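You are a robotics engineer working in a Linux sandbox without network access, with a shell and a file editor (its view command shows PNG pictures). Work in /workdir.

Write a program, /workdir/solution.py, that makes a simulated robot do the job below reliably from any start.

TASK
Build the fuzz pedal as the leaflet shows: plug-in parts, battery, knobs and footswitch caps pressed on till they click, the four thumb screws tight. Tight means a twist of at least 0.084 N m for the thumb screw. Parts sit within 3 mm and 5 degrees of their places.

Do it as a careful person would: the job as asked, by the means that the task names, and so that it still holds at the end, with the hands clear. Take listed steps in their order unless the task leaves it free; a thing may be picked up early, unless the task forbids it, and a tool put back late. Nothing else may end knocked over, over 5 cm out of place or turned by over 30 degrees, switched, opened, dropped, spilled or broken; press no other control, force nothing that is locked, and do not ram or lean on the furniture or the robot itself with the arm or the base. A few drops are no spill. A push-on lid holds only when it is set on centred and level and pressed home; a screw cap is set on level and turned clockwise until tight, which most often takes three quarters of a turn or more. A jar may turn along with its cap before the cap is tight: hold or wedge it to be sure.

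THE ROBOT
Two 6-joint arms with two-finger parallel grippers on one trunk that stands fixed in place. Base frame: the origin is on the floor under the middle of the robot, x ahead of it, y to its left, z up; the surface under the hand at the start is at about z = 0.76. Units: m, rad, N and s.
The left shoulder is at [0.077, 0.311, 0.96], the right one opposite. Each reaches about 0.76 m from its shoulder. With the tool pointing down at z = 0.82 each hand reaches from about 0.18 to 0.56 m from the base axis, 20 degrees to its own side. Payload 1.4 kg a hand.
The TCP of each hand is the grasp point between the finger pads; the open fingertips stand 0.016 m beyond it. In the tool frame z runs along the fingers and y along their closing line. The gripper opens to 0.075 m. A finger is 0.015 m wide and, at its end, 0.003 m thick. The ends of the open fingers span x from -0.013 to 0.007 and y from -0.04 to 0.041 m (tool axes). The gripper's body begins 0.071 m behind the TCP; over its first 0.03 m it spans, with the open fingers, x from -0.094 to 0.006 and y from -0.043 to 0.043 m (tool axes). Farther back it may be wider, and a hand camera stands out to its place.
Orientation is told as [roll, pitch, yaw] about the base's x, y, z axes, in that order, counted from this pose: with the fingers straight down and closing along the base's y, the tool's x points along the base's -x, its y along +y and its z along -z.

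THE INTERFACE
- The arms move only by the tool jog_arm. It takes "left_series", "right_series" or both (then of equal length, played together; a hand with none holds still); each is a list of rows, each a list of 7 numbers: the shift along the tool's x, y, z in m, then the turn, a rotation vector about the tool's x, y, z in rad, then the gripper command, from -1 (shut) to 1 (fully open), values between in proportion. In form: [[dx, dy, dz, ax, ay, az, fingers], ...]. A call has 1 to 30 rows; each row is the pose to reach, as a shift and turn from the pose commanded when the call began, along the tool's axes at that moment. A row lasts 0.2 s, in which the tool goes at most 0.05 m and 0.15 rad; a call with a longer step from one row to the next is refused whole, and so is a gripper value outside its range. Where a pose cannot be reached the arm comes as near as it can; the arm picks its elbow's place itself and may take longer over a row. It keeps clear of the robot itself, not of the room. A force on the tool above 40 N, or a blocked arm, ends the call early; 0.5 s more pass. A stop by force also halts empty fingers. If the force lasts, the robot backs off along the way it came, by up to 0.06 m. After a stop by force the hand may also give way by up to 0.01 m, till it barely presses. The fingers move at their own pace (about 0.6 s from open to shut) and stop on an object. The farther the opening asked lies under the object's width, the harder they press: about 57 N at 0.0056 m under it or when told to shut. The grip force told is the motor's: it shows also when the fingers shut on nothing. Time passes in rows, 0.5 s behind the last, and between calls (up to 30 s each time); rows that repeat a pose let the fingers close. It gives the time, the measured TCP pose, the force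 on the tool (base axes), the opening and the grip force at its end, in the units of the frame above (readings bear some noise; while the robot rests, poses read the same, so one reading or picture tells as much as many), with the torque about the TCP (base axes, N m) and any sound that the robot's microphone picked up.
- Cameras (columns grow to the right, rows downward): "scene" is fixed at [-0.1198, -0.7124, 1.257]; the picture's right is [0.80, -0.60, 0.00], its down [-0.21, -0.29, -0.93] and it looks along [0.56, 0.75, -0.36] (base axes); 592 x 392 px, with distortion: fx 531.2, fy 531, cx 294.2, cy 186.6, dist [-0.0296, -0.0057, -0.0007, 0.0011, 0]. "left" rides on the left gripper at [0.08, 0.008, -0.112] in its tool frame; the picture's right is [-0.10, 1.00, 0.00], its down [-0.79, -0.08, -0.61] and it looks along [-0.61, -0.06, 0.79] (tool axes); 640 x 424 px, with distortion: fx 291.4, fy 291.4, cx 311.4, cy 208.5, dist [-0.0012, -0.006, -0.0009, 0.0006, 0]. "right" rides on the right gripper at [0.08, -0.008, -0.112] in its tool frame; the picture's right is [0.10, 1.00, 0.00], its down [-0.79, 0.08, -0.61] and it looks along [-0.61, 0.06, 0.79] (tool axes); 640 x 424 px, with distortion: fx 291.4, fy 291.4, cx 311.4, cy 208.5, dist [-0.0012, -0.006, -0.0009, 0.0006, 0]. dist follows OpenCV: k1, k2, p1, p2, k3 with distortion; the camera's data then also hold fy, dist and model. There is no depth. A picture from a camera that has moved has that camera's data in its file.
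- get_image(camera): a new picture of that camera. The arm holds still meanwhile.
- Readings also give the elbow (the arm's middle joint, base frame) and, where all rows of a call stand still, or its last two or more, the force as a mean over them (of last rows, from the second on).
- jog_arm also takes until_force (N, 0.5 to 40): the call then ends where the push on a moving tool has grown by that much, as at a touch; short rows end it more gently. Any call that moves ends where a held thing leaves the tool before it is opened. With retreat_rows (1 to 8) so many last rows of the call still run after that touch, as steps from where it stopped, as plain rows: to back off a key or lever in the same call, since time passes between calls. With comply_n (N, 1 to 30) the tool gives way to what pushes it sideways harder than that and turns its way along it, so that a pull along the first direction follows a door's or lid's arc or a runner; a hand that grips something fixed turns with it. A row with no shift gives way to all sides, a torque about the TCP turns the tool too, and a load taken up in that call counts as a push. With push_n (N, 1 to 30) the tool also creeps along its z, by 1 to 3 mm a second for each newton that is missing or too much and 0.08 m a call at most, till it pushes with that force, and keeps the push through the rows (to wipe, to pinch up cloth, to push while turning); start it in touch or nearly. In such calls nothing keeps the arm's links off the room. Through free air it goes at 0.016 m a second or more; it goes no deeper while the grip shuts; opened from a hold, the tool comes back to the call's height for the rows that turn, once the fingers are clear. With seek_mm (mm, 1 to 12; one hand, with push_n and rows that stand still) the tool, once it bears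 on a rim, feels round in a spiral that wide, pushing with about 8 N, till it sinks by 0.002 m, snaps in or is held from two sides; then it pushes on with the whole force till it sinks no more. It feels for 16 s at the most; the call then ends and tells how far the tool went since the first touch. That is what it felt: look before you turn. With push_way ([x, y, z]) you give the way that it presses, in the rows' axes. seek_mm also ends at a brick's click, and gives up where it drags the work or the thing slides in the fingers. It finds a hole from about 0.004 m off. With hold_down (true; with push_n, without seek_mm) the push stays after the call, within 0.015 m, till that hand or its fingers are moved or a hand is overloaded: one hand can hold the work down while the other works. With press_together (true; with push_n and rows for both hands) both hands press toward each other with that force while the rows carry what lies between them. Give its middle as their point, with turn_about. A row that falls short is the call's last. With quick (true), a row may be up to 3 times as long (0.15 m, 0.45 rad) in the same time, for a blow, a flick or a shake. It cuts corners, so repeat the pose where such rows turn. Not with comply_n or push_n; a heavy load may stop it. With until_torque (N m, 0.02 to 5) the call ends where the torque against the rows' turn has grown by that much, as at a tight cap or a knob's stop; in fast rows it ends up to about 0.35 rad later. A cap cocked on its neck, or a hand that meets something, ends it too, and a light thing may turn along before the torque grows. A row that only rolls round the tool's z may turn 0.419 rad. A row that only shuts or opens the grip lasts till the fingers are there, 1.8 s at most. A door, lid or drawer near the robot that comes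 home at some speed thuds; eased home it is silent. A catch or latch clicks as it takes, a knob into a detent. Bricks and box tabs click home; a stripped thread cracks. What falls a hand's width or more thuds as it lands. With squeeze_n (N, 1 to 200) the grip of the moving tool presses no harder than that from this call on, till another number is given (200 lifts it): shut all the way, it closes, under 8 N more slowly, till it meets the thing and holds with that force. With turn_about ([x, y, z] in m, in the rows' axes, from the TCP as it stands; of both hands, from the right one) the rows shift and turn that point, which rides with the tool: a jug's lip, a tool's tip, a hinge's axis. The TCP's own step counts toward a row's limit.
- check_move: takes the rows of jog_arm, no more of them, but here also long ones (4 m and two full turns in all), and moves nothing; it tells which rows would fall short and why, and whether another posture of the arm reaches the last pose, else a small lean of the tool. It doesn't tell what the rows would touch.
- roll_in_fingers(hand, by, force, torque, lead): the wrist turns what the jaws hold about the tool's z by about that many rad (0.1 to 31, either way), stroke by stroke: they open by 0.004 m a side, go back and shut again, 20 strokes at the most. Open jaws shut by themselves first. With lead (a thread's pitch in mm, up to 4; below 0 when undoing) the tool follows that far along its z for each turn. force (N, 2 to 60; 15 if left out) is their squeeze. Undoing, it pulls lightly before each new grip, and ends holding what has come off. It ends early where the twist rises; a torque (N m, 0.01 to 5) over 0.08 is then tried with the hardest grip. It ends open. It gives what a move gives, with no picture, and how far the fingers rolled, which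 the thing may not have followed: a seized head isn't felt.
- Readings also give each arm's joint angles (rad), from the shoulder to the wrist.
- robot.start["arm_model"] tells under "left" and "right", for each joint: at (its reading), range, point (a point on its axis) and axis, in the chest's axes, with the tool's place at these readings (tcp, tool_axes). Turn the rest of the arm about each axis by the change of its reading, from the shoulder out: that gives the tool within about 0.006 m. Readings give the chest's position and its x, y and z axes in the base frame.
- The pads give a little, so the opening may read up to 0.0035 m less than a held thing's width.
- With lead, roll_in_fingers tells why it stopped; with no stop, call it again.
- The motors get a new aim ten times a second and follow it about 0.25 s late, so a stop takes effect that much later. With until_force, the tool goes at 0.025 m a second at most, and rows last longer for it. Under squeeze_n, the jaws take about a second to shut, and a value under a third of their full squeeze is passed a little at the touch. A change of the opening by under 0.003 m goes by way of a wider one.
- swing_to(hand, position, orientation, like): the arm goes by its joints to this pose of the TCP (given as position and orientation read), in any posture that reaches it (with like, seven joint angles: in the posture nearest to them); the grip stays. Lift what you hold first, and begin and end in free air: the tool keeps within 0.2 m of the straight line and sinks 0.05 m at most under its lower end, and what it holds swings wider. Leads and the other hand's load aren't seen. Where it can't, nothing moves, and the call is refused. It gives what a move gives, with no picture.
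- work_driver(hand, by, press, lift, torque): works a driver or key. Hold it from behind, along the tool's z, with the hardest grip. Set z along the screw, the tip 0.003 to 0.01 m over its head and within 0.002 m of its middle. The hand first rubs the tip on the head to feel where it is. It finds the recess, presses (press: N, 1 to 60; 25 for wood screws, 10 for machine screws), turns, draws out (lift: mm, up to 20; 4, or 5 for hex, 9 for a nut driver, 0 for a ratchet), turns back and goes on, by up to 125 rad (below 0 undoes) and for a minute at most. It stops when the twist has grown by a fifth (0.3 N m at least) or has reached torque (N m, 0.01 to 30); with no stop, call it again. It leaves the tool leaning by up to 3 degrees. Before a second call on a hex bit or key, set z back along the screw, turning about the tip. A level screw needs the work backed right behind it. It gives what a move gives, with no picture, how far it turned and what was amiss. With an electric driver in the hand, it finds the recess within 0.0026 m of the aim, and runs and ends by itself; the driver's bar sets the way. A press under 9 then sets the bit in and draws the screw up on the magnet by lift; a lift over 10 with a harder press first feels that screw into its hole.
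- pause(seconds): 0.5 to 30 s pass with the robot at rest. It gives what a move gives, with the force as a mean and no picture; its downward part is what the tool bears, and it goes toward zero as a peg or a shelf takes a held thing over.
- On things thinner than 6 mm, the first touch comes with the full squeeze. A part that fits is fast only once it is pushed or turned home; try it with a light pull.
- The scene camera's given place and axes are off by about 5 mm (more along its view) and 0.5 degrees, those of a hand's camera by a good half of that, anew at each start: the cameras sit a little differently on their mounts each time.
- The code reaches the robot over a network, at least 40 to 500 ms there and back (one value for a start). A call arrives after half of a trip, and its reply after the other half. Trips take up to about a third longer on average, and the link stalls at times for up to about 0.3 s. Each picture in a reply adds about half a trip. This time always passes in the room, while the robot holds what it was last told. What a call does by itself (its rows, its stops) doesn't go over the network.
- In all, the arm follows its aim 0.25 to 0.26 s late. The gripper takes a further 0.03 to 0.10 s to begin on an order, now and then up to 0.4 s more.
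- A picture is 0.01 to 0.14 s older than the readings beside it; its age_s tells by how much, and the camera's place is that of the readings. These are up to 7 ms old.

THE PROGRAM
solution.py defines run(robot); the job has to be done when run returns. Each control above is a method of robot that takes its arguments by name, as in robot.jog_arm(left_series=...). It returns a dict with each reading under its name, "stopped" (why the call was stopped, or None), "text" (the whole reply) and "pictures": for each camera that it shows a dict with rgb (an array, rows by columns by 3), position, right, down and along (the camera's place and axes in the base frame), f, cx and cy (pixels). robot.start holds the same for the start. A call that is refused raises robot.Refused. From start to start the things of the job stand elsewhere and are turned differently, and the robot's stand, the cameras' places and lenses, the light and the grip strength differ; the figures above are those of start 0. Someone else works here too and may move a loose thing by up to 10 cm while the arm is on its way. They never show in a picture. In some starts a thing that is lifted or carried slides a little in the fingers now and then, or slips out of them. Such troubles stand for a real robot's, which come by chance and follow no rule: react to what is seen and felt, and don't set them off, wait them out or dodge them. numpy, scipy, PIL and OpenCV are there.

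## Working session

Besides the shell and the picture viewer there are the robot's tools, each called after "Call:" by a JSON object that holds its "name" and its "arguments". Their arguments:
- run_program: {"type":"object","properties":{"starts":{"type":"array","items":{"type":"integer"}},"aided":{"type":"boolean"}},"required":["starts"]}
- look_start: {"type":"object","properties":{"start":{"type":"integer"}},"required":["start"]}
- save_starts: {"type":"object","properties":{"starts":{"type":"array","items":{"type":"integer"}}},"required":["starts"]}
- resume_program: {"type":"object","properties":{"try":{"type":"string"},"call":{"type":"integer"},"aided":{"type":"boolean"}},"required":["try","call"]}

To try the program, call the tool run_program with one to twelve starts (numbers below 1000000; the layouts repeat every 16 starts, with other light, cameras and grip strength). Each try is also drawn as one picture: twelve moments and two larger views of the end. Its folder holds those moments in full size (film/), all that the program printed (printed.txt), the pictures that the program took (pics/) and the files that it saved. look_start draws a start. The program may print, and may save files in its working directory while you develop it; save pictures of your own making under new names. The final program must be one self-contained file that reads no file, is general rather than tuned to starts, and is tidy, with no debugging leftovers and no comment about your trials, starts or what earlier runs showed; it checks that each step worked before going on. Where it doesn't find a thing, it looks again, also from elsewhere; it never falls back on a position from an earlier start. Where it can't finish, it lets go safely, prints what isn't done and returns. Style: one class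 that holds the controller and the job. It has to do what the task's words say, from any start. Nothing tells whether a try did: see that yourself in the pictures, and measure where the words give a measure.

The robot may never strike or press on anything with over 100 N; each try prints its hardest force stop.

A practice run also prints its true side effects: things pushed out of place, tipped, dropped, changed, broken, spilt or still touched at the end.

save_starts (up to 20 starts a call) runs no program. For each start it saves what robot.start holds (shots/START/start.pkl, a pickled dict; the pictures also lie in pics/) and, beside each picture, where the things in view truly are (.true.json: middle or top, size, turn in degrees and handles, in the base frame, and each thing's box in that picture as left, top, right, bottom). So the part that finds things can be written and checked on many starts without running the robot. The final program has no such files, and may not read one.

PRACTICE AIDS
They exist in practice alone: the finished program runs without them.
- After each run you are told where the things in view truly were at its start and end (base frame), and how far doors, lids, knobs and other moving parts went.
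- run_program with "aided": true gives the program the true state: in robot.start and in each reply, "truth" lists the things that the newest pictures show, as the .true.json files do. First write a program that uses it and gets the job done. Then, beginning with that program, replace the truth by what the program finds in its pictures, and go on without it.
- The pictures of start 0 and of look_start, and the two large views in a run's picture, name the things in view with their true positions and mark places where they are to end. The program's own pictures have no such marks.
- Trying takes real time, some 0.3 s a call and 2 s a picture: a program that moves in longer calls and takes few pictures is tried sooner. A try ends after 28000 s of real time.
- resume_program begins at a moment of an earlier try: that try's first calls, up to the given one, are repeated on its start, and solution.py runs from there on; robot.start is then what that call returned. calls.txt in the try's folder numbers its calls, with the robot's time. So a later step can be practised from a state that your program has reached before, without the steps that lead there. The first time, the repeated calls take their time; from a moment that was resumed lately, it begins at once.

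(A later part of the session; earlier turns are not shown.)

View /workdir/v/n1.png

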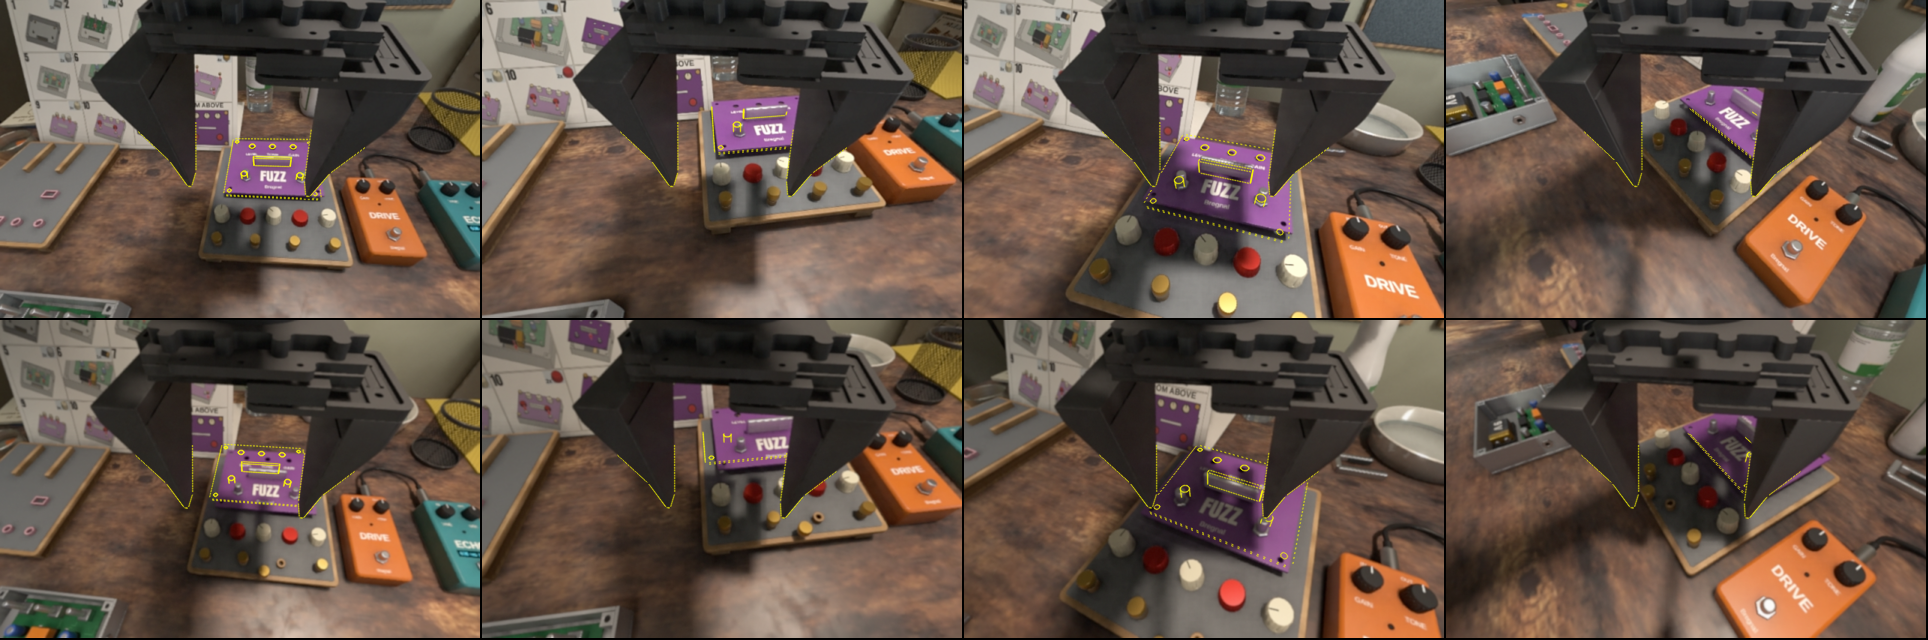

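```bash
cd /workdir; d=runs/026_start61; ls $d | grep -vE '^(p[0-9]|ck|ca[0-9]|pl)' ; head -c 900 $d/calls.txt; echo; ls $d/pics | head -4; ls $d/pics | wc -l; for s in 49 57 60; do echo == $s; grep -B5 -A8 "do not get down" runs/026_start$s/log.txt | cut -c1-170; done
```

```text
calls.pkl
calls.txt
film
film.png
log.txt
pics
printed.txt
solution.py
1 4.0 s jog_arm
2 4.0 s get_image
3 8.2 s jog_arm
4 8.3 s get_image
5 10.8 s jog_arm
6 10.9 s get_image
7 13.0 s jog_arm
8 13.0 s get_image
9 15.4 s jog_arm
10 15.4 s get_image
11 18.1 s jog_arm
12 18.2 s get_image
13 20.1 s jog_arm
14 20.1 s get_image
15 22.9 s jog_arm
16 22.9 s get_image
17 55.3 s jog_arm
18 55.4 s get_image
19 60.1 s jog_arm
20 60.1 s get_image
21 67.0 s jog_arm
22 68.5 s jog_arm
23 68.6 s get_image
24 71.6 s jog_arm
25 77.4 s jog_arm
26 77.5 s get_image
27 79.6 s jog_arm
28 81.7 s jog_arm
29 82.5 s jog_arm
30 87.9 s jog_arm
31 90.5 s jog_arm
32 92.2 s jog_arm
33 93.4 s jog_arm
34 94.6 s jog_arm
35 96.5 s jog_arm
36 98.5 s jog_arm
37 101.5 s jog_arm
38 101.5 s get_image
39 106.9 s jog_arm
40 107.0 s get_image
41 113.7 s jog_arm
42 115.7 s jog_arm
43 115.7 s get_image
44 121.2 s jog_arm
45 121.2 s get_image
46 123.6 s jog_arm
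47 128.8 s jog_arm
48 128.9 s get_image
49 
000_left.json
000_left.png
000_right.json
000_right.png
484
== 49
 403   push 1 [-1.9 0.3 -0.6][-0.2 0.2 0.1] [1.6 0.0 2.1]
 403 ENTERED relay
 406 ===== install left transistor cpu 108
 414 cand transistor 17 s0.60 c0.53 [480.3 268.1 781.0] t1 [17, 16, 16]
 414 plan transistor direct contact [0.0 0.0 11.7] w 9.7 lean 1 0 room 9
Setback: the fingers do not get down to the transistor.
 426 RECOVER None 18.7
 436 sits True [-0.9 0.3 -0.1][-0.2 -0.4 0.1] board s0.59 n306 u1.3 ; board s0.57 n368 u2.1
 442 cand transistor 16 s0.56 c0.56 [480.0 269.0 780.6] t0 [16, 16, 16]
 449 cand transistor 19 s0.40 c0.51 [479.6 269.0 780.9] t1 [19, 18, 18]
 449 plan transistor direct contact [0.0 0.0 11.7] w 9.7 lean 0 1 room 9
 457   soft 9.5 8.3 [-0.9 0.1 1.8]
 458 gripped 8.5 pre: transistor s0.49 n39 u1.5 calls 9
 460 lifted 8.5 transistor unseen [1.2 0.0 23.0]
== 57
1118 ENTERED knob
1121 ===== install right knob cpu 227
1129 cand knob 31 s0.70 c0.42 [518.0 -224.6 780.9] t1 [30, 30, 29]
1129 pointer True 49.7
1129 plan knob direct contact [0.0 0.0 11.5] w 20.4 lean 2 1 room 9
Setback: the fingers do not get down to the knob.
1140 RECOVER None 29.6
1151 cand knob 29 s0.71 c0.46 [518.1 -224.2 780.7] t1 [27, 26, 25]
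1151 pointer True 49.8
1151 plan knob direct contact [0.0 0.0 11.5] w 20.4 lean 2 1 room 9
1163   soft 18.7 6.7 [-3.4 0.3 1.2]
1164 gripped 18.0 pre: knob s0.85 n28 u2.3 calls 13
1166 pointer True 50.3
1166 lifted 18.0 knob unseen [1.3 -0.0 19.8]
== 60
 351 NOT THERE
 357 cand transistor 13 s0.50 c0.46 [564.5 116.1 783.6] t0 [12, 3, 2]
 357 props transistor 13 v0.68 [565.5 116.0] t0 | 3 v0.59 [631.5 164.0] t0 | 2 v0.54 [595.5 164.0] t0
 364 cand transistor 23 s0.54 c0.55 [565.1 115.5 783.4] t0 [23, 22, 22]
 364 plan transistor direct contact [0.0 0.0 11.8] w 9.7 lean 20 20 room 9
Setback: the fingers do not get down to the transistor.
 377 RECOVER None 19.1
 387 sits True [-0.3 -0.7 -0.3][-0.4 -0.6 -0.1] board s0.54 n359 u1.6 ; board s0.56 n277 u1.5
 393 cand transistor 23 s0.60 c0.51 [565.4 116.1 782.2] t1 [23, 23, 22]
 393 plan transistor direct contact [0.0 0.0 11.8] w 9.7 lean 20 21 room 9
 404   soft 9.5 10.6 [-1.4 0.5 -0.5]
 405 gripped 8.9 pre: transistor s0.58 n41 u0.9 calls 12
 407 lifted 8.9 transistor unseen [6.2 0.0 23.3]
 409  aim True board s0.58 n286 u2.1  [0.7 -3.0 17.8][-0.2 -0.2 -0.1]
```

```bash
cd /workdir; for s in 48 49 52 55 56 57 58 61 62; do echo "$s: "; grep -E "wind 1[0-9]|===== tighten" runs/026_start$s/log.txt | awk '/=====/{printf "\n  "; p=""} /wind/{k=$3"/"$4; if(k!=p) printf " %s:", k; p=k; printf "%d ", $6*100+0.5}'; echo; done | grep -v '^$'
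```

```text
48: 
   10/18:5  11/55:6 3 2  11/18:8  12/55:8 9 13 14 20 15 20  12/18:8  13/55:13 15 17 19  14/55:14 17 19 
   10/18:4  11/55:7 8 4  11/18:13  12/55:16 12 23 27  13/55:11 15 19 18 
   10/18:4  11/55:5 5 7  11/18:6  12/55:11 8 10 13 17 14 15  12/18:3  13/55:11 15 23 22  14/55:13 24 17 
   10/18:6  11/55:6 5 7  11/18:8  12/55:13 17 16  13/55:16 16 
49: 
   10/18:5  11/55:5 2 6  11/18:8  12/55:12 6 13 15 22 20  13/55:14 19 25 
   10/18:4  11/55:4 5 2  11/18:8  12/55:17 14 15 13 13 12 16  12/18:6  13/55:16 14 20 22  14/55:16 19 
   10/18:8  11/55:3 3 2  11/18:8  12/55:6 11 9 16 14 14 20  12/18:4  13/55:17 23  14/55:20 25 
   10/18:7  11/55:5 10 4  11/18:8  12/55:8 14 14 22 18  13/55:19 19 
52: 
   10/18:5  11/55:6 6 3  11/18:14  12/55:13 11 14 16 19  13/55:23 20 
   10/18:6  11/55:6 3 11 3  11/18:11  12/55:12 13 14 11 24 20  13/55:18 21 
   10/18:2  11/55:3 5 9 4  11/18:10  12/55:12 13 14 17 20  13/55:15 16 18 
   10/18:5  11/55:6 7 2  11/18:10  12/55:12 17 18  13/55:16 24 
55: 
   10/18:4  11/55:6 4 6  11/18:12  12/55:11 10 13 18 14 18 19  13/55:12 19 14 20 21 
   10/18:6  11/55:5 4 11 5  11/18:9  12/55:8 13 14 10 19 17  13/55:15 17 26 
   10/18:9  11/55:11 6 3  11/18:9  12/55:11 14 13 14 19 23  13/55:18 21 
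   10/18:6  11/55:4 4 9 6  11/18:10  12/55:11 16 18  13/55:18 16 
56: 
   10/18:9  11/55:8 1 3  11/18:8  12/55:12 12 13 16 16  13/55:16 17 
   10/18:5  11/55:4 7 3  11/18:10  12/55:13 15 15 14 20 25  13/55:21 23 
   10/18:3  11/55:5 3 5  11/18:10  12/55:14 9 18 12 19 21  13/55:9 18 21 
   10/18:5  11/55:6 4 5  11/18:9  12/55:8 14 16 14 20 22  13/55:19 30 
57: 
   10/18:4  11/55:5 5 4  11/18:10  12/55:10 9 11 11 20 8  12/18:6  13/55:14 19 15 19 21  14/55:17 14 23 21 
   10/18:3  11/55:9 5 3  11/18:10  12/55:11 16 13 16 15 22 20  13/55:13 16 22 
   10/18:4  11/55:3 6 9 1  11/18:10  12/55:12 9 15 11 21 20  13/55:12 17 19 
   10/18:5  11/55:4 2 1  11/18:6  12/55:13 12 17 14 19 21  13/55:22 20 
58: 
   10/18:7  11/55:8 8 8  11/18:9  12/55:11 11 11 16 13 20 10  12/18:14  13/55:12 17 24  14/55:19 22 
   10/18:1  11/55:6 8 7  11/18:12  12/55:15 13 18 17  13/55:15 19 19 
   10/18:5  11/55:1 7 1  11/18:14  12/55:8 13 20 17  13/55:16 19 
   10/18:8  11/55:6 6 3  11/18:6  12/55:9 9 11 18 19  13/55:16 20 
61: 
   10/18:5  11/55:2 9 5  11/18:14  12/55:10 16 16  13/55:12 14 19 19 
   10/18:6  11/55:2 4 4  11/18:10  12/55:9 11 16 17  13/55:18 20 
   10/18:6  11/55:4 1 4  11/18:6  12/55:9 15 10 14 18 17  13/55:13 19 22 
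   10/18:6  11/55:8 6 3  11/18:10  12/55:7 11 9 17 15 17 22  13/55:21 21 
62: 
   10/18:5  11/55:12 10 7  11/18:12  12/55:14 13 14 20 21  13/55:19 22 
   10/18:4  11/55:8 5 8  11/18:5  12/55:12 15 16 16  13/55:18 17 
   10/18:4  11/55:5 6 3  11/18:12  12/55:13 19 17  13/55:19 16 
   10/18:6  11/55:8 6 6  11/18:8  12/55:3 14 16 16  13/55:15 22 22 
```

```bash
cd /workdir/dev; cat > s2.py <<'E'
from rp import *
prog.FREE_STROKES=11
f0=PedalBuilder.follow; g0=PedalBuilder.grip; G=[None]
def f(b,h,*a,**k):
    r=f0(b,h,*a,**k)
    if G[0]: t,g=G[0]; s=step_between(t.pose@g.tool,h.pose); print('  ',b.robot.n,s[:3]*1000,s[3:]/DEG,h.force,'lead',h.lead[:,1:4].ravel()*1000)
    return r
def g(b,h,t,gr): G[0]=(t,gr); print('grip',t.name); g0(b,h,t,gr); G[0]=None
PedalBuilder.follow=f; PedalBuilder.grip=g
for run,ck,stop,side,i in(('026_start49',406,426,'left',5),('026_start57',1121,1140,'right',6),('026_start60',343,377,'left',6)):
    G[0]=None
    b=upto(run,ck,stop,lambda b:b.install(getattr(b,side),(b.inner if side=='left' else b.outer)[i]))
E
python3 s2.py; grep -h "soft" -A1 ../runs/026_start*/log.txt | awk '/soft/{s=$3} /gripped/{k=$5; n[k]++; S[k]=S[k]" "s"/"$3} END{for(k in n) print k,S[k]}' | cut -c1-420
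```

```text
grip transistor
   415 [-16.82 -48.57  69.49] [  1.17  -8.4  -36.55] [ 1.5 -0.5 -1.5] lead [-19.87  -6.12  -8.34  12.07   9.07   4.6 ]
   416 [ 0.64  0.38 19.23] [-0.18 -0.2   0.33] [-0.5 -0.2  1. ] lead [-19.87  -6.12  -7.26  12.41   8.86   4.6 ]
   418 [ 0.05  0.25 19.15] [-0.18 -0.28  0.15] [ 2.3 -0.5 -0.3] lead [-19.87  -6.12  -7.26  12.41   8.86   4.6 ]
   419 [-0.14  0.69  0.96] [ 0.02 -0.06  0.16] [-1.1  0.3  0.4] lead [-19.87  -6.12  -6.47  12.87   8.01   4.6 ]
   420 [-1.21 -0.4  -1.67] [-0.46  0.31 -0.38] [ 0.   0.2 -0.4] lead [-19.87  -6.12  -6.47  11.3    8.01   4.6 ]
   421 [-1.17  0.21 -1.42] [-0.29  0.29 -0.55] [ 1.2 -0.3 -1.9] lead [-22.29  -6.12  -6.47  11.3    8.01   4.6 ]
   422 [0.63 0.16 2.46] [-0.38 -0.26 -1.04] [ 2.3 -0.8 -1.8] lead [-18.26  -6.12  -6.47  11.3    8.01   4.6 ]
   423 [-0.34  0.11  1.02] [-0.34  0.04 -0.67] [-0.5  1.4  0.9] lead [-18.26  -6.12  -6.47  12.24   8.01   4.6 ]
   424 [-1.32  0.06 -1.32] [-0.29  0.35 -0.33] [-3.6  1.2  0.3] lead [-18.26  -6.12  -8.82   9.59   8.01   4.6 ]
   425 [-1.34  0.35 -1.05] [-0.28  0.45 -0.86] [-0.3  0.3 -1.2] lead [-20.8   -6.12  -8.82   9.59   8.01   4.6 ]
   426 [ 3.32 -0.55  2.35] [-0.48 -0.89 -0.56] [ 1.8  0.  -0.9] lead [-16.35  -6.12  -3.92   9.59   8.01   4.6 ]
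grip knob
   1130 [ -6.05 -10.1   69.6 ] [-1.78  0.53 50.07] [ 0.7  0.9 -1.9] lead [-18.96  -8.   -11.74  12.92   8.15   1.47]
   1131 [ 0.77  0.14 22.36] [ 0.08  0.01 -0.05] [-0.6  1.3  1.3] lead [-18.96  -8.   -12.51  11.39  10.48   1.47]
   1133 [-0.96 -0.38  0.04] [-0.05  0.17 -0.09] [-0.9 -0.6  1.3] lead [-18.96  -8.   -12.05  11.46   9.07   1.47]
   1134 [ 0.56  0.26 -2.85] [ 0.11 -0.35 -0.37] [ 4.   0.1 -0.6] lead [-18.96  -8.    -7.15  11.46   9.07   1.47]
   1135 [-0.57 -0.17 -1.13] [ 0.04 -0.07 -0.08] [ 2.8  0.5 -1.7] lead [-21.59  -8.    -7.15  11.46   9.07  -0.19]
   1136 [0.84 0.24 1.3 ] [ 0.17 -0.49 -0.08] [ 3.6  0.9 -0.4] lead [-19.88  -8.    -7.15  11.46   9.07  -0.19]
   1137 [0.44 0.11 0.85] [ 0.14 -0.42 -0.08] [-5.1 -0.2  0.7] lead [-19.88  -8.    -7.15  13.74   9.07  -0.19]
   1138 [-0.48 -0.07 -2.53] [ 0.05  0.04 -0.08] [-4.2 -0.9  1. ] lead [-19.88  -8.    -7.15   8.22   9.07  -0.19]
   1139 [1.38 0.39 0.18] [ 0.11 -0.24 -0.22] [-1.4  0.1 -0.9] lead [-24.27  -8.    -7.15   8.22   9.07  -0.19]
   1140 [3.16 0.47 4.66] [ 0.12 -0.49  0.  ] [-1.4 -0.4  0.2] lead [-24.27  -8.    -7.15   8.22   9.07  -5.09]
grip transistor
   365 [-18.29 -47.15  70.74] [ 23.61  -2.11 -82.36] [ 0.   0.7 -2.1] lead [-10.88 -20.95   3.96  25.25  -7.62   9.14]
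   366 [-0.98 -0.5  16.3 ] [-0.03  0.5   0.17] [ 0.9 -0.3  1.7] lead [-10.88 -20.95   1.86  22.64  -4.81   9.14]
   368 [-1.36  0.16 16.22] [-0.28  0.55 -0.5 ] [-1.7  1.3 -1.6] lead [-15.54 -20.95   1.86  22.64  -4.81   4.24]
   369 [ 0.23 -0.25 19.39] [-0.5   0.03  0.49] [ 1.3 -0.3 -1.4] lead [-15.87 -20.95   1.86  22.64  -4.81   4.24]
   370 [-0.7   0.98  2.03] [-0.18  0.03  0.16] [-0.4 -0.1  1.8] lead [-15.87 -20.95   2.88  24.88  -7.66   4.24]
   371 [-2.17 -0.28 -4.05] [-0.55  0.62 -0.08] [-2.5  1.4  1.2] lead [-15.87 -20.95   2.48  20.5   -7.66   4.24]
   372 [-0.02  0.4  -1.45] [-0.24  0.26  0.57] [-1.7  0.3 -1.9] lead [-23.51 -20.95   2.48  20.5   -7.66   4.24]
   373 [ 2.79 -1.23  3.43] [-0.58 -0.32 -0.16] [-0.1  1.1 -1.2] lead [-23.52 -20.95   2.48  20.5   -7.66   4.24]
   374 [ 1.09 -0.2   2.94] [-0.27  0.25 -0.43] [-0.4 -0.8  1. ] lead [-23.52 -20.95   2.48  21.69  -7.66   0.01]
   375 [-0.27 -0.03 -2.76] [-0.19  0.87 -0.3 ] [-5.8  2.1 -0.3] lead [-23.52 -20.95   2.48  16.82  -7.66   0.01]
   376 [ 2.15 -0.39  4.2 ] [-0.26  0.03 -0.96] [ 0.8 -0.8 -1.1] lead [-17.83 -20.95   2.48  16.82  -7.66   0.01]
   377 [ 2.37 -0.81  2.84] [-0.5  -0.19 -0.47] [ 1.7 -0.6  0.8] lead [-17.83 -20.95   2.48  24.3   -7.66   4.91]
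battery  48.7/47.9 48.6/47.7 48.3/47.6 48.0/47.5 48.6/47.7 48.3/47.7 48.5/47.8 48.7/47.6 48.3/47.6 48.1/47.8 48.2/47.5
enclosure  3.1/3.1 3.0/2.7 3.1/2.6 2.9/2.9 3.2/3.2 2.9/3.0 2.8/2.5 3.2/2.9 2.9/2.9 2.9/2.9 3.0/3.0 3.2/2.7 3.0/2.2 3.2/2.7 2.8/2.6 3.1/3.1 3.0/2.8 2.9/2.7 2.5/2.5 2.9/2.3 2.7/2.8
cap  20.6/19.6 20.9/20.1 20.1/19.3 20.3/19.4 20.1/19.4 19.5/19.3 19.8/19.1 20.9/20.0 20.2/19.3 20.6/20.0 20.8/20.2 20.0/19.5 20.9/20.4 20.3/19.4 20.6/19.7 19.7/19.2 21.1/20.2 20.9/20.4
pedal  59.8/59.3 59.7/59.3
transistor  9.1/8.7 9.3/8.6 9.5/8.5 9.0/8.9 9.0/9.0 8.9/8.9 9.4/8.7 9.5/8.8 9.5/8.7 9.5/9.0 8.9/8.7 9.5/8.5 9.0/8.9 9.7/8.9 9.6/8.9 8.7/8.7 9.3/8.8 9.4/8.4 9.2/8.9 9.5/8.9 9.4/8.9 9.5/8.7 9.0/8.9 9.6/9.2
relay  19.5/18.6 19.3/18.9 19.3/18.8 19.7/19.0 19.6/18.7 19.9/18.9 19.8/18.8 10.6/9.8 9.8/9.6 19.8/18.6 19.7/18.8 19.7/18.7 19.8/19.2 9.9/10.0
capacitor  10.5/9.4 9.6/9.4 9.8/9.5 17.7/17.0 9.6/9.5 10.3/9.4 10.4/9.2 10.5/9.5 17.5/17.0 10.3/9.7 9.4/9.0 9.4/9.2 10.1/9.6 10.1/9.2 9.5/9.5 9.8/9.3 9.7/9.4 9.7/9.4 9.9/9.4 9.8/9.5 9.5/9.2 9.6/9.5 10.1/9.2 10.0/9.4 10.5/9.4 9.7/9.5 10.0/9.5 9.5/9.3 9.9/9.6
board  11.4/10.8 11.3/10.8 11.3/10.7 11.5/10.8 11.3/11.1 11.5/11.0 11.6/11.0 11.2/11.0 11.1/10.7 11.6/10.8 11.6/10.9 11.9/11.0
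panel  60.0/59.0 60.0/59.5 60.0/59.5 60.0/59.4 59.7/59.3 59.8/59.3 59.5/59.3 59.6/59.4 60.0/59.3
chip  19.6/18.8 19.7/18.9 9.9/9.7 9.9/9.8 10.8/9.6 9.8/9.6 19.4/18.7 10.7/10.0 10.2/9.9 19.3/18.8 19.6/18.7 10.4/9.7 19.5/19.0 10.2/10.0 10.1/9.8
knob  18.5/18.4 18.6/17.9 18.5/17.7 18.7/17.6 19.3/18.5 18.8/17.8 19.2/18.6 19.0/18.6 18.8/18.2 19.4/18.2 18.5/17.9 18.5/17.7 18.5/18.1 19.5/18.2 18.6/17.7 19.1/18.2 18.7/18.0 18.6/17.8 18.3/17.5 19.0/18.5 18.3/18.1 19.3/18.3 18.6/17.9 19.3/18.5 19.2/18.6 19.4/18.6 19.3/18.5
screw  12.2/11.8 11.6/11.1 12.3/11.3 12.4/11.4 12.6/11.7 12.3/11.5 12.0/11.3 12.2/11.5 11.9/11.4 12.1/11.0 11.9/11.3 12.4/11.5 11.7/11.1 11.8/11.2 12.0/11.3 11.9/11.3 12.1/11.0 12.0/11.5 12.1/11.2 12.2/11.2 12.2/11.3 12.4/11.4 12.3/11.4 12.1/11.3 12.2/11.3 12.0/11.4 11.7/11.1 11.9/11.3 12.2/11.4 11.9/11.1 12.0/11.4 12.0/11.0 11.8/11.3 12.4/11.5 12.0/11.5 11.9/11.3 12.0/11.4
```

```bash
cd /workdir; python3 dev/steps.py runs/026_start50 0 full | cut -c1-200 | grep -E "chip|outline"; python3 dev/steps.py runs/026_start55 8 full | grep -vE "^ *[0-9]+ +(down|push|aim|lined)" | cut -c1-170 | awk 'NR<=22 || /plan|Setback|grip|props.*v0.[6-9]/' | head -70
```

```text
   2 outline board True [615.73 169.87 789.4 ] yaw -1.9 tilt 0.0
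  16 outline parts tray True [573.   175.09 785.52] yaw 0.2 tilt 0.0
  16 cand chip 6 s0.34 c0.39 [463.0 225.8 760.4] t15 [5, 5, 5]
  16 props chip 6 v0.31 [458.7 230.0] t15
 293 ===== install left transistor cpu 67
 302 cand transistor 2 s0.21 c0.39 [665.8 91.4 793.0] t74 [-4, -4, -5]
 302 NOT THERE
 308 cand transistor 4 s0.00 c0.92 [682.6 18.0 760.4] t3 [4, 4, 4]
 308 props transistor 4 v0.88 [683.4 24.5] t3 | 4 v0.88 [683.4 12.5] t3
 315 cand transistor 3 s0.05 c0.51 [685.2 1.1 759.0] t0 [1, 0, 0]
 315 NOT THERE
 322 cand transistor 4 s0.07 c0.49 [683.5 1.2 760.1] t1 [1, -1, -1]
 322 NOT THERE
 336 outline parts tray True [562.59 177.82 785.9 ] yaw 0.2 tilt 0.0
 336 cand transistor 6 s-0.02 c0.52 [664.2 121.4 790.1] t90 [5, 5, 4]
 336 props transistor 4 v0.73 [661.6 116.8] t90 | 3 v0.76 [661.6 90.8] t90 | 6 v0.66 [661.6 132.8] t90 | 1 v0.80 [659.6 194.8] t15
 344 cand transistor 5 s0.34 c0.43 [654.9 103.7 785.5] t9 [0, -3, -3]
 350 cand transistor 1 s0.17 c0.43 [662.1 110.0 795.1] t86 [-2, -2, -3]
 350 NOT THERE
 357 cand transistor 12 s0.33 c0.38 [654.6 103.1 786.0] t1 [12, 4, 2]
 363 cand transistor 7 s0.27 c0.34 [654.3 101.8 785.6] t1 [7, 0, -3]
 363 NOT THERE
 370 cand transistor -0 s0.03 c0.28 [668.8 123.4 786.4] t0 [0, -4, -4]
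 370 NOT THERE
 376 cand transistor 7 s0.02 c0.75 [679.6 58.9 765.3] t90 [6, 6, 6]
 376 props transistor 7 v0.87 [685.7 70.8] t90 | 6 v0.85 [659.7 98.8] t90 | 6 v0.84 [661.7 88.8] t90 | 4 v0.80 [685.7 96.8] t90
 402 props transistor 18 v0.88 [673.0 -75.0] t79 | 15 v0.87 [673.0 -49.0] t86 | 5 v0.87 [673.0 -31.0] t0 | 6 v0.79 [673.0 47.0] t90
 446 props transistor 2 v0.77 [661.7 176.8] t0 | 4 v0.65 [685.7 172.8] t0 | -0 v0.79 [663.7 240.8] t96 | 2 v0.71 [661.7 196.8] t0
 516 props transistor 6 v0.80 [669.0 399.0] t0 | 8 v0.56 [653.0 305.0] t90 | 3 v0.55 [659.0 297.0] t0 | 1 v0.53 [667.0 331.0] t90
 543 props transistor 4 v0.62 [465.0 191.0] t0
 556 props transistor 2 v0.70 [479.0 -151.0] t0
 569 props transistor 4 v0.63 [511.0 325.0] t0
Setback: a transistor is not to be found.
 668 props transistor 4 v0.85 [659.3 100.0] t90 | 4 v0.77 [659.3 210.0] t86 | 5 v0.70 [661.3 116.0] t90 | 4 v0.68 [663.3 134.0] t90
 682 plan transistor direct contact [0.0 0.0 12.2] w 9.7 lean 40 40 room 9
 693 gripped 9.0 pre: transistor s0.28 n43 u1.6 calls 11
```

```bash
cd /workdir; python3 dev/steps.py runs/026_start62 15 full | grep -vE "push 3" | cut -c1-150 | awk 'NR<=24 || /plan|Setback|grip|ENTER|touch|sits|cand|SLID/ || (/push 1/)' | head -70
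```

```text
 706 ===== install right screw cpu 177
 712 cand screw 30 s0.63 c0.64 [479.5 -151.2 783.5] t4 [30, 30, 13]
 712   neighbour knob [14.1 2.7 -2.8] [0.1 -1.4 -0.3]
 712 plan screw direct contact [0.0 0.0 14.7] w 12.6 lean 2 4 room 9
 720   soft 12.0 10.9 [-2.3 -0.6 0.4]
 721 gripped 11.5 pre: screw s0.50 n41 u1.2 calls 9
 723 lifted 11.5 screw unseen [0.2 0.0 27.0]
 725  aim True pedal s0.69 n326 u5.6  [0.0 -0.5 14.8][0.2 0.5 0.2]
 727   down [-4.7 5.5 2.9][-0.0 -0.0 0.1] [3.0 1.1 4.3]
 729   push 1 [-5.3 5.3 2.9][-0.1 0.1 0.1] [-1.1 -0.2 1.8]
 730   down [-4.9 5.6 8.3][-0.0 0.1 0.1] [0.9 0.5 -2.5]
 730  touched [0.1 -0.0 -1.6]
 734  lined 4 [-0.1 -0.1 8.5][0.6 0.3 2.8]
 735  aim True pedal s0.68 n322 u4.3  [0.6 0.3 8.4][0.7 0.3 2.9]
 742  lined 7 [-0.1 -0.4 6.7][0.8 0.1 10.3]
 744   down [0.4 0.2 3.9][-0.0 0.1 0.1] [0.4 0.2 3.8]
 746   push 1 [0.3 0.4 3.9][0.1 0.0 0.1] [1.7 0.7 1.9]
 747   down [-0.5 0.3 8.5][0.2 0.0 0.1] [-0.6 -0.1 -1.2]
 748  aim True pedal s0.69 n317 u3.0  [-0.2 0.2 8.3][0.2 0.1 0.1]
 755  lined 7 [-0.6 -0.2 5.6][0.1 -0.4 1.1]
 756   down [-0.1 0.0 4.1][0.2 -0.1 0.1] [-0.4 1.1 2.6]
 758   push 1 [-0.3 -0.1 4.0][0.2 -0.1 0.1] [0.3 0.3 1.1]
 759   down [-2.4 -0.8 7.3][-0.1 0.6 0.1] [0.0 0.5 -1.4]
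 760  aim True pedal s0.73 n313 u2.7  [-2.5 -0.6 7.2][-0.0 0.7 0.2]
 764   push 1 [1.0 -0.0 3.8][0.0 -0.3 -0.1] [1.2 0.4 1.4]
 776   push 1 [-1.6 1.8 3.9][0.2 0.0 -0.2] [0.5 -0.1 1.2]
 783   push 1 [-0.4 -0.8 3.7][0.2 0.1 0.6] [2.0 0.2 2.0]
 793   push 1 [0.1 0.9 3.7][0.2 0.1 0.2] [1.5 0.5 1.0]
 799   push 1 [-2.1 -0.8 3.7][-0.2 0.3 0.0] [2.4 0.8 0.4]
 807   push 1 [0.6 -1.0 3.7][0.1 0.2 0.2] [3.9 1.1 1.6]
 815   push 1 [-0.5 1.6 3.7][0.0 -0.0 -0.2] [1.0 0.6 1.2]
 828   push 1 [-2.4 -1.0 3.6][0.1 0.4 -0.2] [0.5 0.2 0.9]
 841   push 1 [-0.0 0.9 3.3][0.2 0.3 0.1] [2.5 0.8 2.4]
 847   push 1 [-2.8 0.0 3.9][-0.2 -0.1 0.1] [2.2 0.8 2.2]
Setback: the screw does not go in.
 864 cand screw 18 s0.42 c0.57 [388.0 -225.4 763.9] t89 [17, 11, 10]
 864 plan screw direct contact [0.0 0.0 15.6] w 12.6 lean 44 47 room 9
 877 gripped 11.3 pre: screw s0.46 n39 u1.5 calls 13
 886   push 1 [-2.1 7.2 4.0][1.6 -1.8 0.5] [-2.2 0.3 2.1]
 887  touched [0.4 0.0 -0.3]
 907   push 1 [3.3 3.1 4.1][1.7 -1.0 0.3] [-0.3 0.0 1.9]
 917 ENTERED screw
 927 sits True [1.0 -0.8 0.3][-1.1 -3.3 -0.4] screw s0.74 n30 u2.9 ; screw s0.55 n41 u1.5
```

```bash
cd /workdir/dev; grep -h neighbour ../runs/026_start*/log.txt | cut -c1-70 | awk '{print}' | head -40; cat > s3.py <<'E'
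from runner import *
import glob
f=sorted(glob.glob('/workdir/runs/026_start50/ck*.pkl'),key=lambda f:int(f.split('ck')[-1][:-4]))[-1]
b=thaw(f); h=b.left; t=next(t for t in h.parts if t.name=='chip'); print(ps(t.pose),ps(h.tray.pose),b.estimate[h.slot][:6]/DEG)
G=grips_for('chip'); maps=b.height_maps(t)
for dx,dyaw in((0,0),(0,10),(0,20),(0,-10),(0,-20),(-5,0),(-10,0),(-20,0)):
    P=shifted(t.pose@frame(rotation=about_z(dyaw*DEG)),(dx*MM,0,0.5*MM)); T=P@G.poses; J=joints_for(h.arm,T); room=joint_room(h.arm,J); lean=np.arccos(-T[:,2,2])/DEG
    R=b.rate_places(h,G,True,[P],maps,9*MM)[0]
    ok=(lean<61); i=np.argmax(np.where(ok,room,-9))
    print(dx,dyaw,'best room',room[i].round(2),'lean',lean[i].round(),J[i],'n room>0.07',(ok&(room>0.07)).sum(),sorted(set(lean[ok&(room>0.07)].round().tolist())),'feasible',np.isfinite(R).sum(),sorted(set(lean[np.isfinite(R)].round().tolist())))
print(h.arm.limits)
E
python3 s3.py
```

```text
 296   neighbour battery [2.9 -2.0 -0.4] [-2.2 -0.5 -1.3]
 560   neighbour cap [1.8 1.1 -2.0] [2.9 -0.9 2.3]
 560   neighbour knob [1.4 0.6 -2.0] [-0.1 0.1 -6.2]
 560   neighbour screw [1.4 -0.4 -1.9] [-7.1 2.7 -1.3]
 605   neighbour knob [1.4 1.7 0.5] [-0.0 0.0 -5.0]
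 148   neighbour battery [2.2 -0.7 0.0] [-1.8 1.2 -0.5]
 668   neighbour cap [2.0 1.3 1.0] [0.1 0.4 0.1]
 668   neighbour knob [1.5 0.7 1.3] [-0.5 0.7 -0.6]
 668   neighbour screw [2.1 0.8 0.9] [0.2 -0.0 3.1]
 715   neighbour screw [0.5 3.5 0.0] [11.5 1.8 -2.1]
  92   neighbour relay [3.0 0.3 -0.1] [0.0 0.3 -0.1]
  92   neighbour capacitor [-0.1 -2.0 -0.1] [11.1 -11.7 1.4]
 147   neighbour battery [2.1 -0.1 0.6] [-0.7 0.5 -0.1]
 200   neighbour battery [2.3 -0.9 0.2] [-0.4 -0.0 2.1]
 200   neighbour relay [2.7 -0.8 0.1] [-0.0 -0.0 0.7]
  98   neighbour battery [2.0 1.2 -1.4] [1.0 -1.8 1.1]
 610   neighbour screw [3.1 -0.2 0.5] [-2.6 -9.2 0.4]
  98   neighbour capacitor [2.3 -0.9 -0.1] [-0.8 1.5 1.7]
 179   neighbour battery [3.0 -0.4 0.4] [-0.1 2.6 0.7]
 179   neighbour relay [2.5 -0.7 0.6] [1.0 1.5 -0.1]
 859   neighbour cap [3.2 1.1 -1.6] [-3.9 1.1 -4.6]
 859   neighbour knob [3.0 1.4 -0.6] [-0.5 0.4 -1.4]
 859   neighbour screw [2.9 1.3 -1.0] [0.4 -0.1 -4.1]
 912   neighbour cap [2.5 0.3 -0.3] [-0.7 2.1 -2.7]
 912   neighbour knob [2.8 0.8 -0.4] [1.1 1.1 -15.8]
 912   neighbour knob [2.4 0.5 -0.9] [0.4 0.4 -4.7]
 912   neighbour screw [2.8 0.8 -0.8] [0.5 0.3 2.0]
 490   neighbour knob [-2.1 0.4 0.2] [-0.6 0.4 -7.2]
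 536   neighbour cap [-2.1 0.3 -1.0] [0.8 -1.3 -8.6]
 536   neighbour screw [-2.7 0.0 -1.3] [0.0 0.1 1.0]
 581   neighbour knob [-2.3 0.0 -0.8] [-0.3 -0.0 -9.2]
 620   neighbour knob [-3.6 -0.0 -0.5] [-0.3 0.0 3.9]
 109   neighbour battery [3.2 -0.4 -0.0] [0.5 -0.6 0.7]
 147   neighbour relay [3.8 -0.8 -0.4] [1.5 0.6 1.1]
 661   neighbour screw [1.3 2.0 0.6] [6.8 -3.4 0.2]
 196   neighbour relay [2.3 0.1 0.2] [0.4 0.2 2.0]
 238   neighbour battery [2.5 0.3 0.8] [1.3 1.1 -0.0]
 623   neighbour cap [14.1 2.4 -3.0] [-2.0 2.4 5.2]
 623   neighbour knob [13.7 2.4 -2.5] [-0.4 -0.4 6.8]
 623   neighbour screw [11.6 1.3 -3.7] [-4.1 6.1 0.4]
[659.07 263.2  780.82] yaw 143.9 tilt 1.2 [576.68 174.92 782.66] yaw 0.3 tilt 0.1 [ 0.34 -0.12  0.13 -3.26  0.9  -2.53]
0 0 best room 0.87 lean 59.0 [0.08 0.95 1.27 0.03 0.59 0.42] n room>0.07 398 [36.0, 38.0, 44.0, 51.0, 53.0, 59.0, 60.0] feasible 0 []
0 10 best room 0.98 lean 59.0 [ 0.04  0.91  1.38 -0.11  0.42  0.28] n room>0.07 245 [36.0, 44.0, 51.0, 59.0] feasible 0 []
0 20 best room 1.04 lean 59.0 [-0.    0.88  1.44 -0.19  0.23  0.16] n room>0.07 257 [29.0, 37.0, 44.0, 52.0, 59.0] feasible 0 []
0 -10 best room 0.71 lean 59.0 [0.11 1.01 1.11 0.23 0.75 0.6 ] n room>0.07 392 [36.0, 44.0, 45.0, 51.0, 53.0, 59.0, 60.0] feasible 9 [45.0]
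0 -20 best room 0.8 lean 60.0 [-0.23  0.98  1.2   0.1  -0.69 -0.48] n room>0.07 404 [37.0, 44.0, 45.0, 51.0, 52.0, 59.0, 60.0] feasible 52 [37.0, 45.0]
-5 0 best room 0.9 lean 59.0 [0.08 0.93 1.3  0.01 0.59 0.43] n room>0.07 411 [36.0, 38.0, 44.0, 51.0, 53.0, 59.0, 60.0] feasible 0 []
-10 0 best room 0.93 lean 59.0 [ 0.08  0.92  1.33 -0.01  0.59  0.43] n room>0.07 472 [30.0, 36.0, 38.0, 44.0, 45.0, 51.0, 53.0, 59.0, 60.0] feasible 10 [30.0]
-20 0 best room 0.95 lean 59.0 [0.07 0.88 1.36 0.01 0.59 0.42] n room>0.07 659 [23.0, 29.0, 30.0, 36.0, 38.0, 44.0, 45.0, 51.0, 53.0, 59.0, 60.0] feasible 26 [30.0, 45.0]
[[-3.02  2.58]
 [-1.54  2.06]
 [-0.21  2.81]
 [-1.3   1.78]
 [-1.54  1.54]
 [-2.06  2.06]]
```

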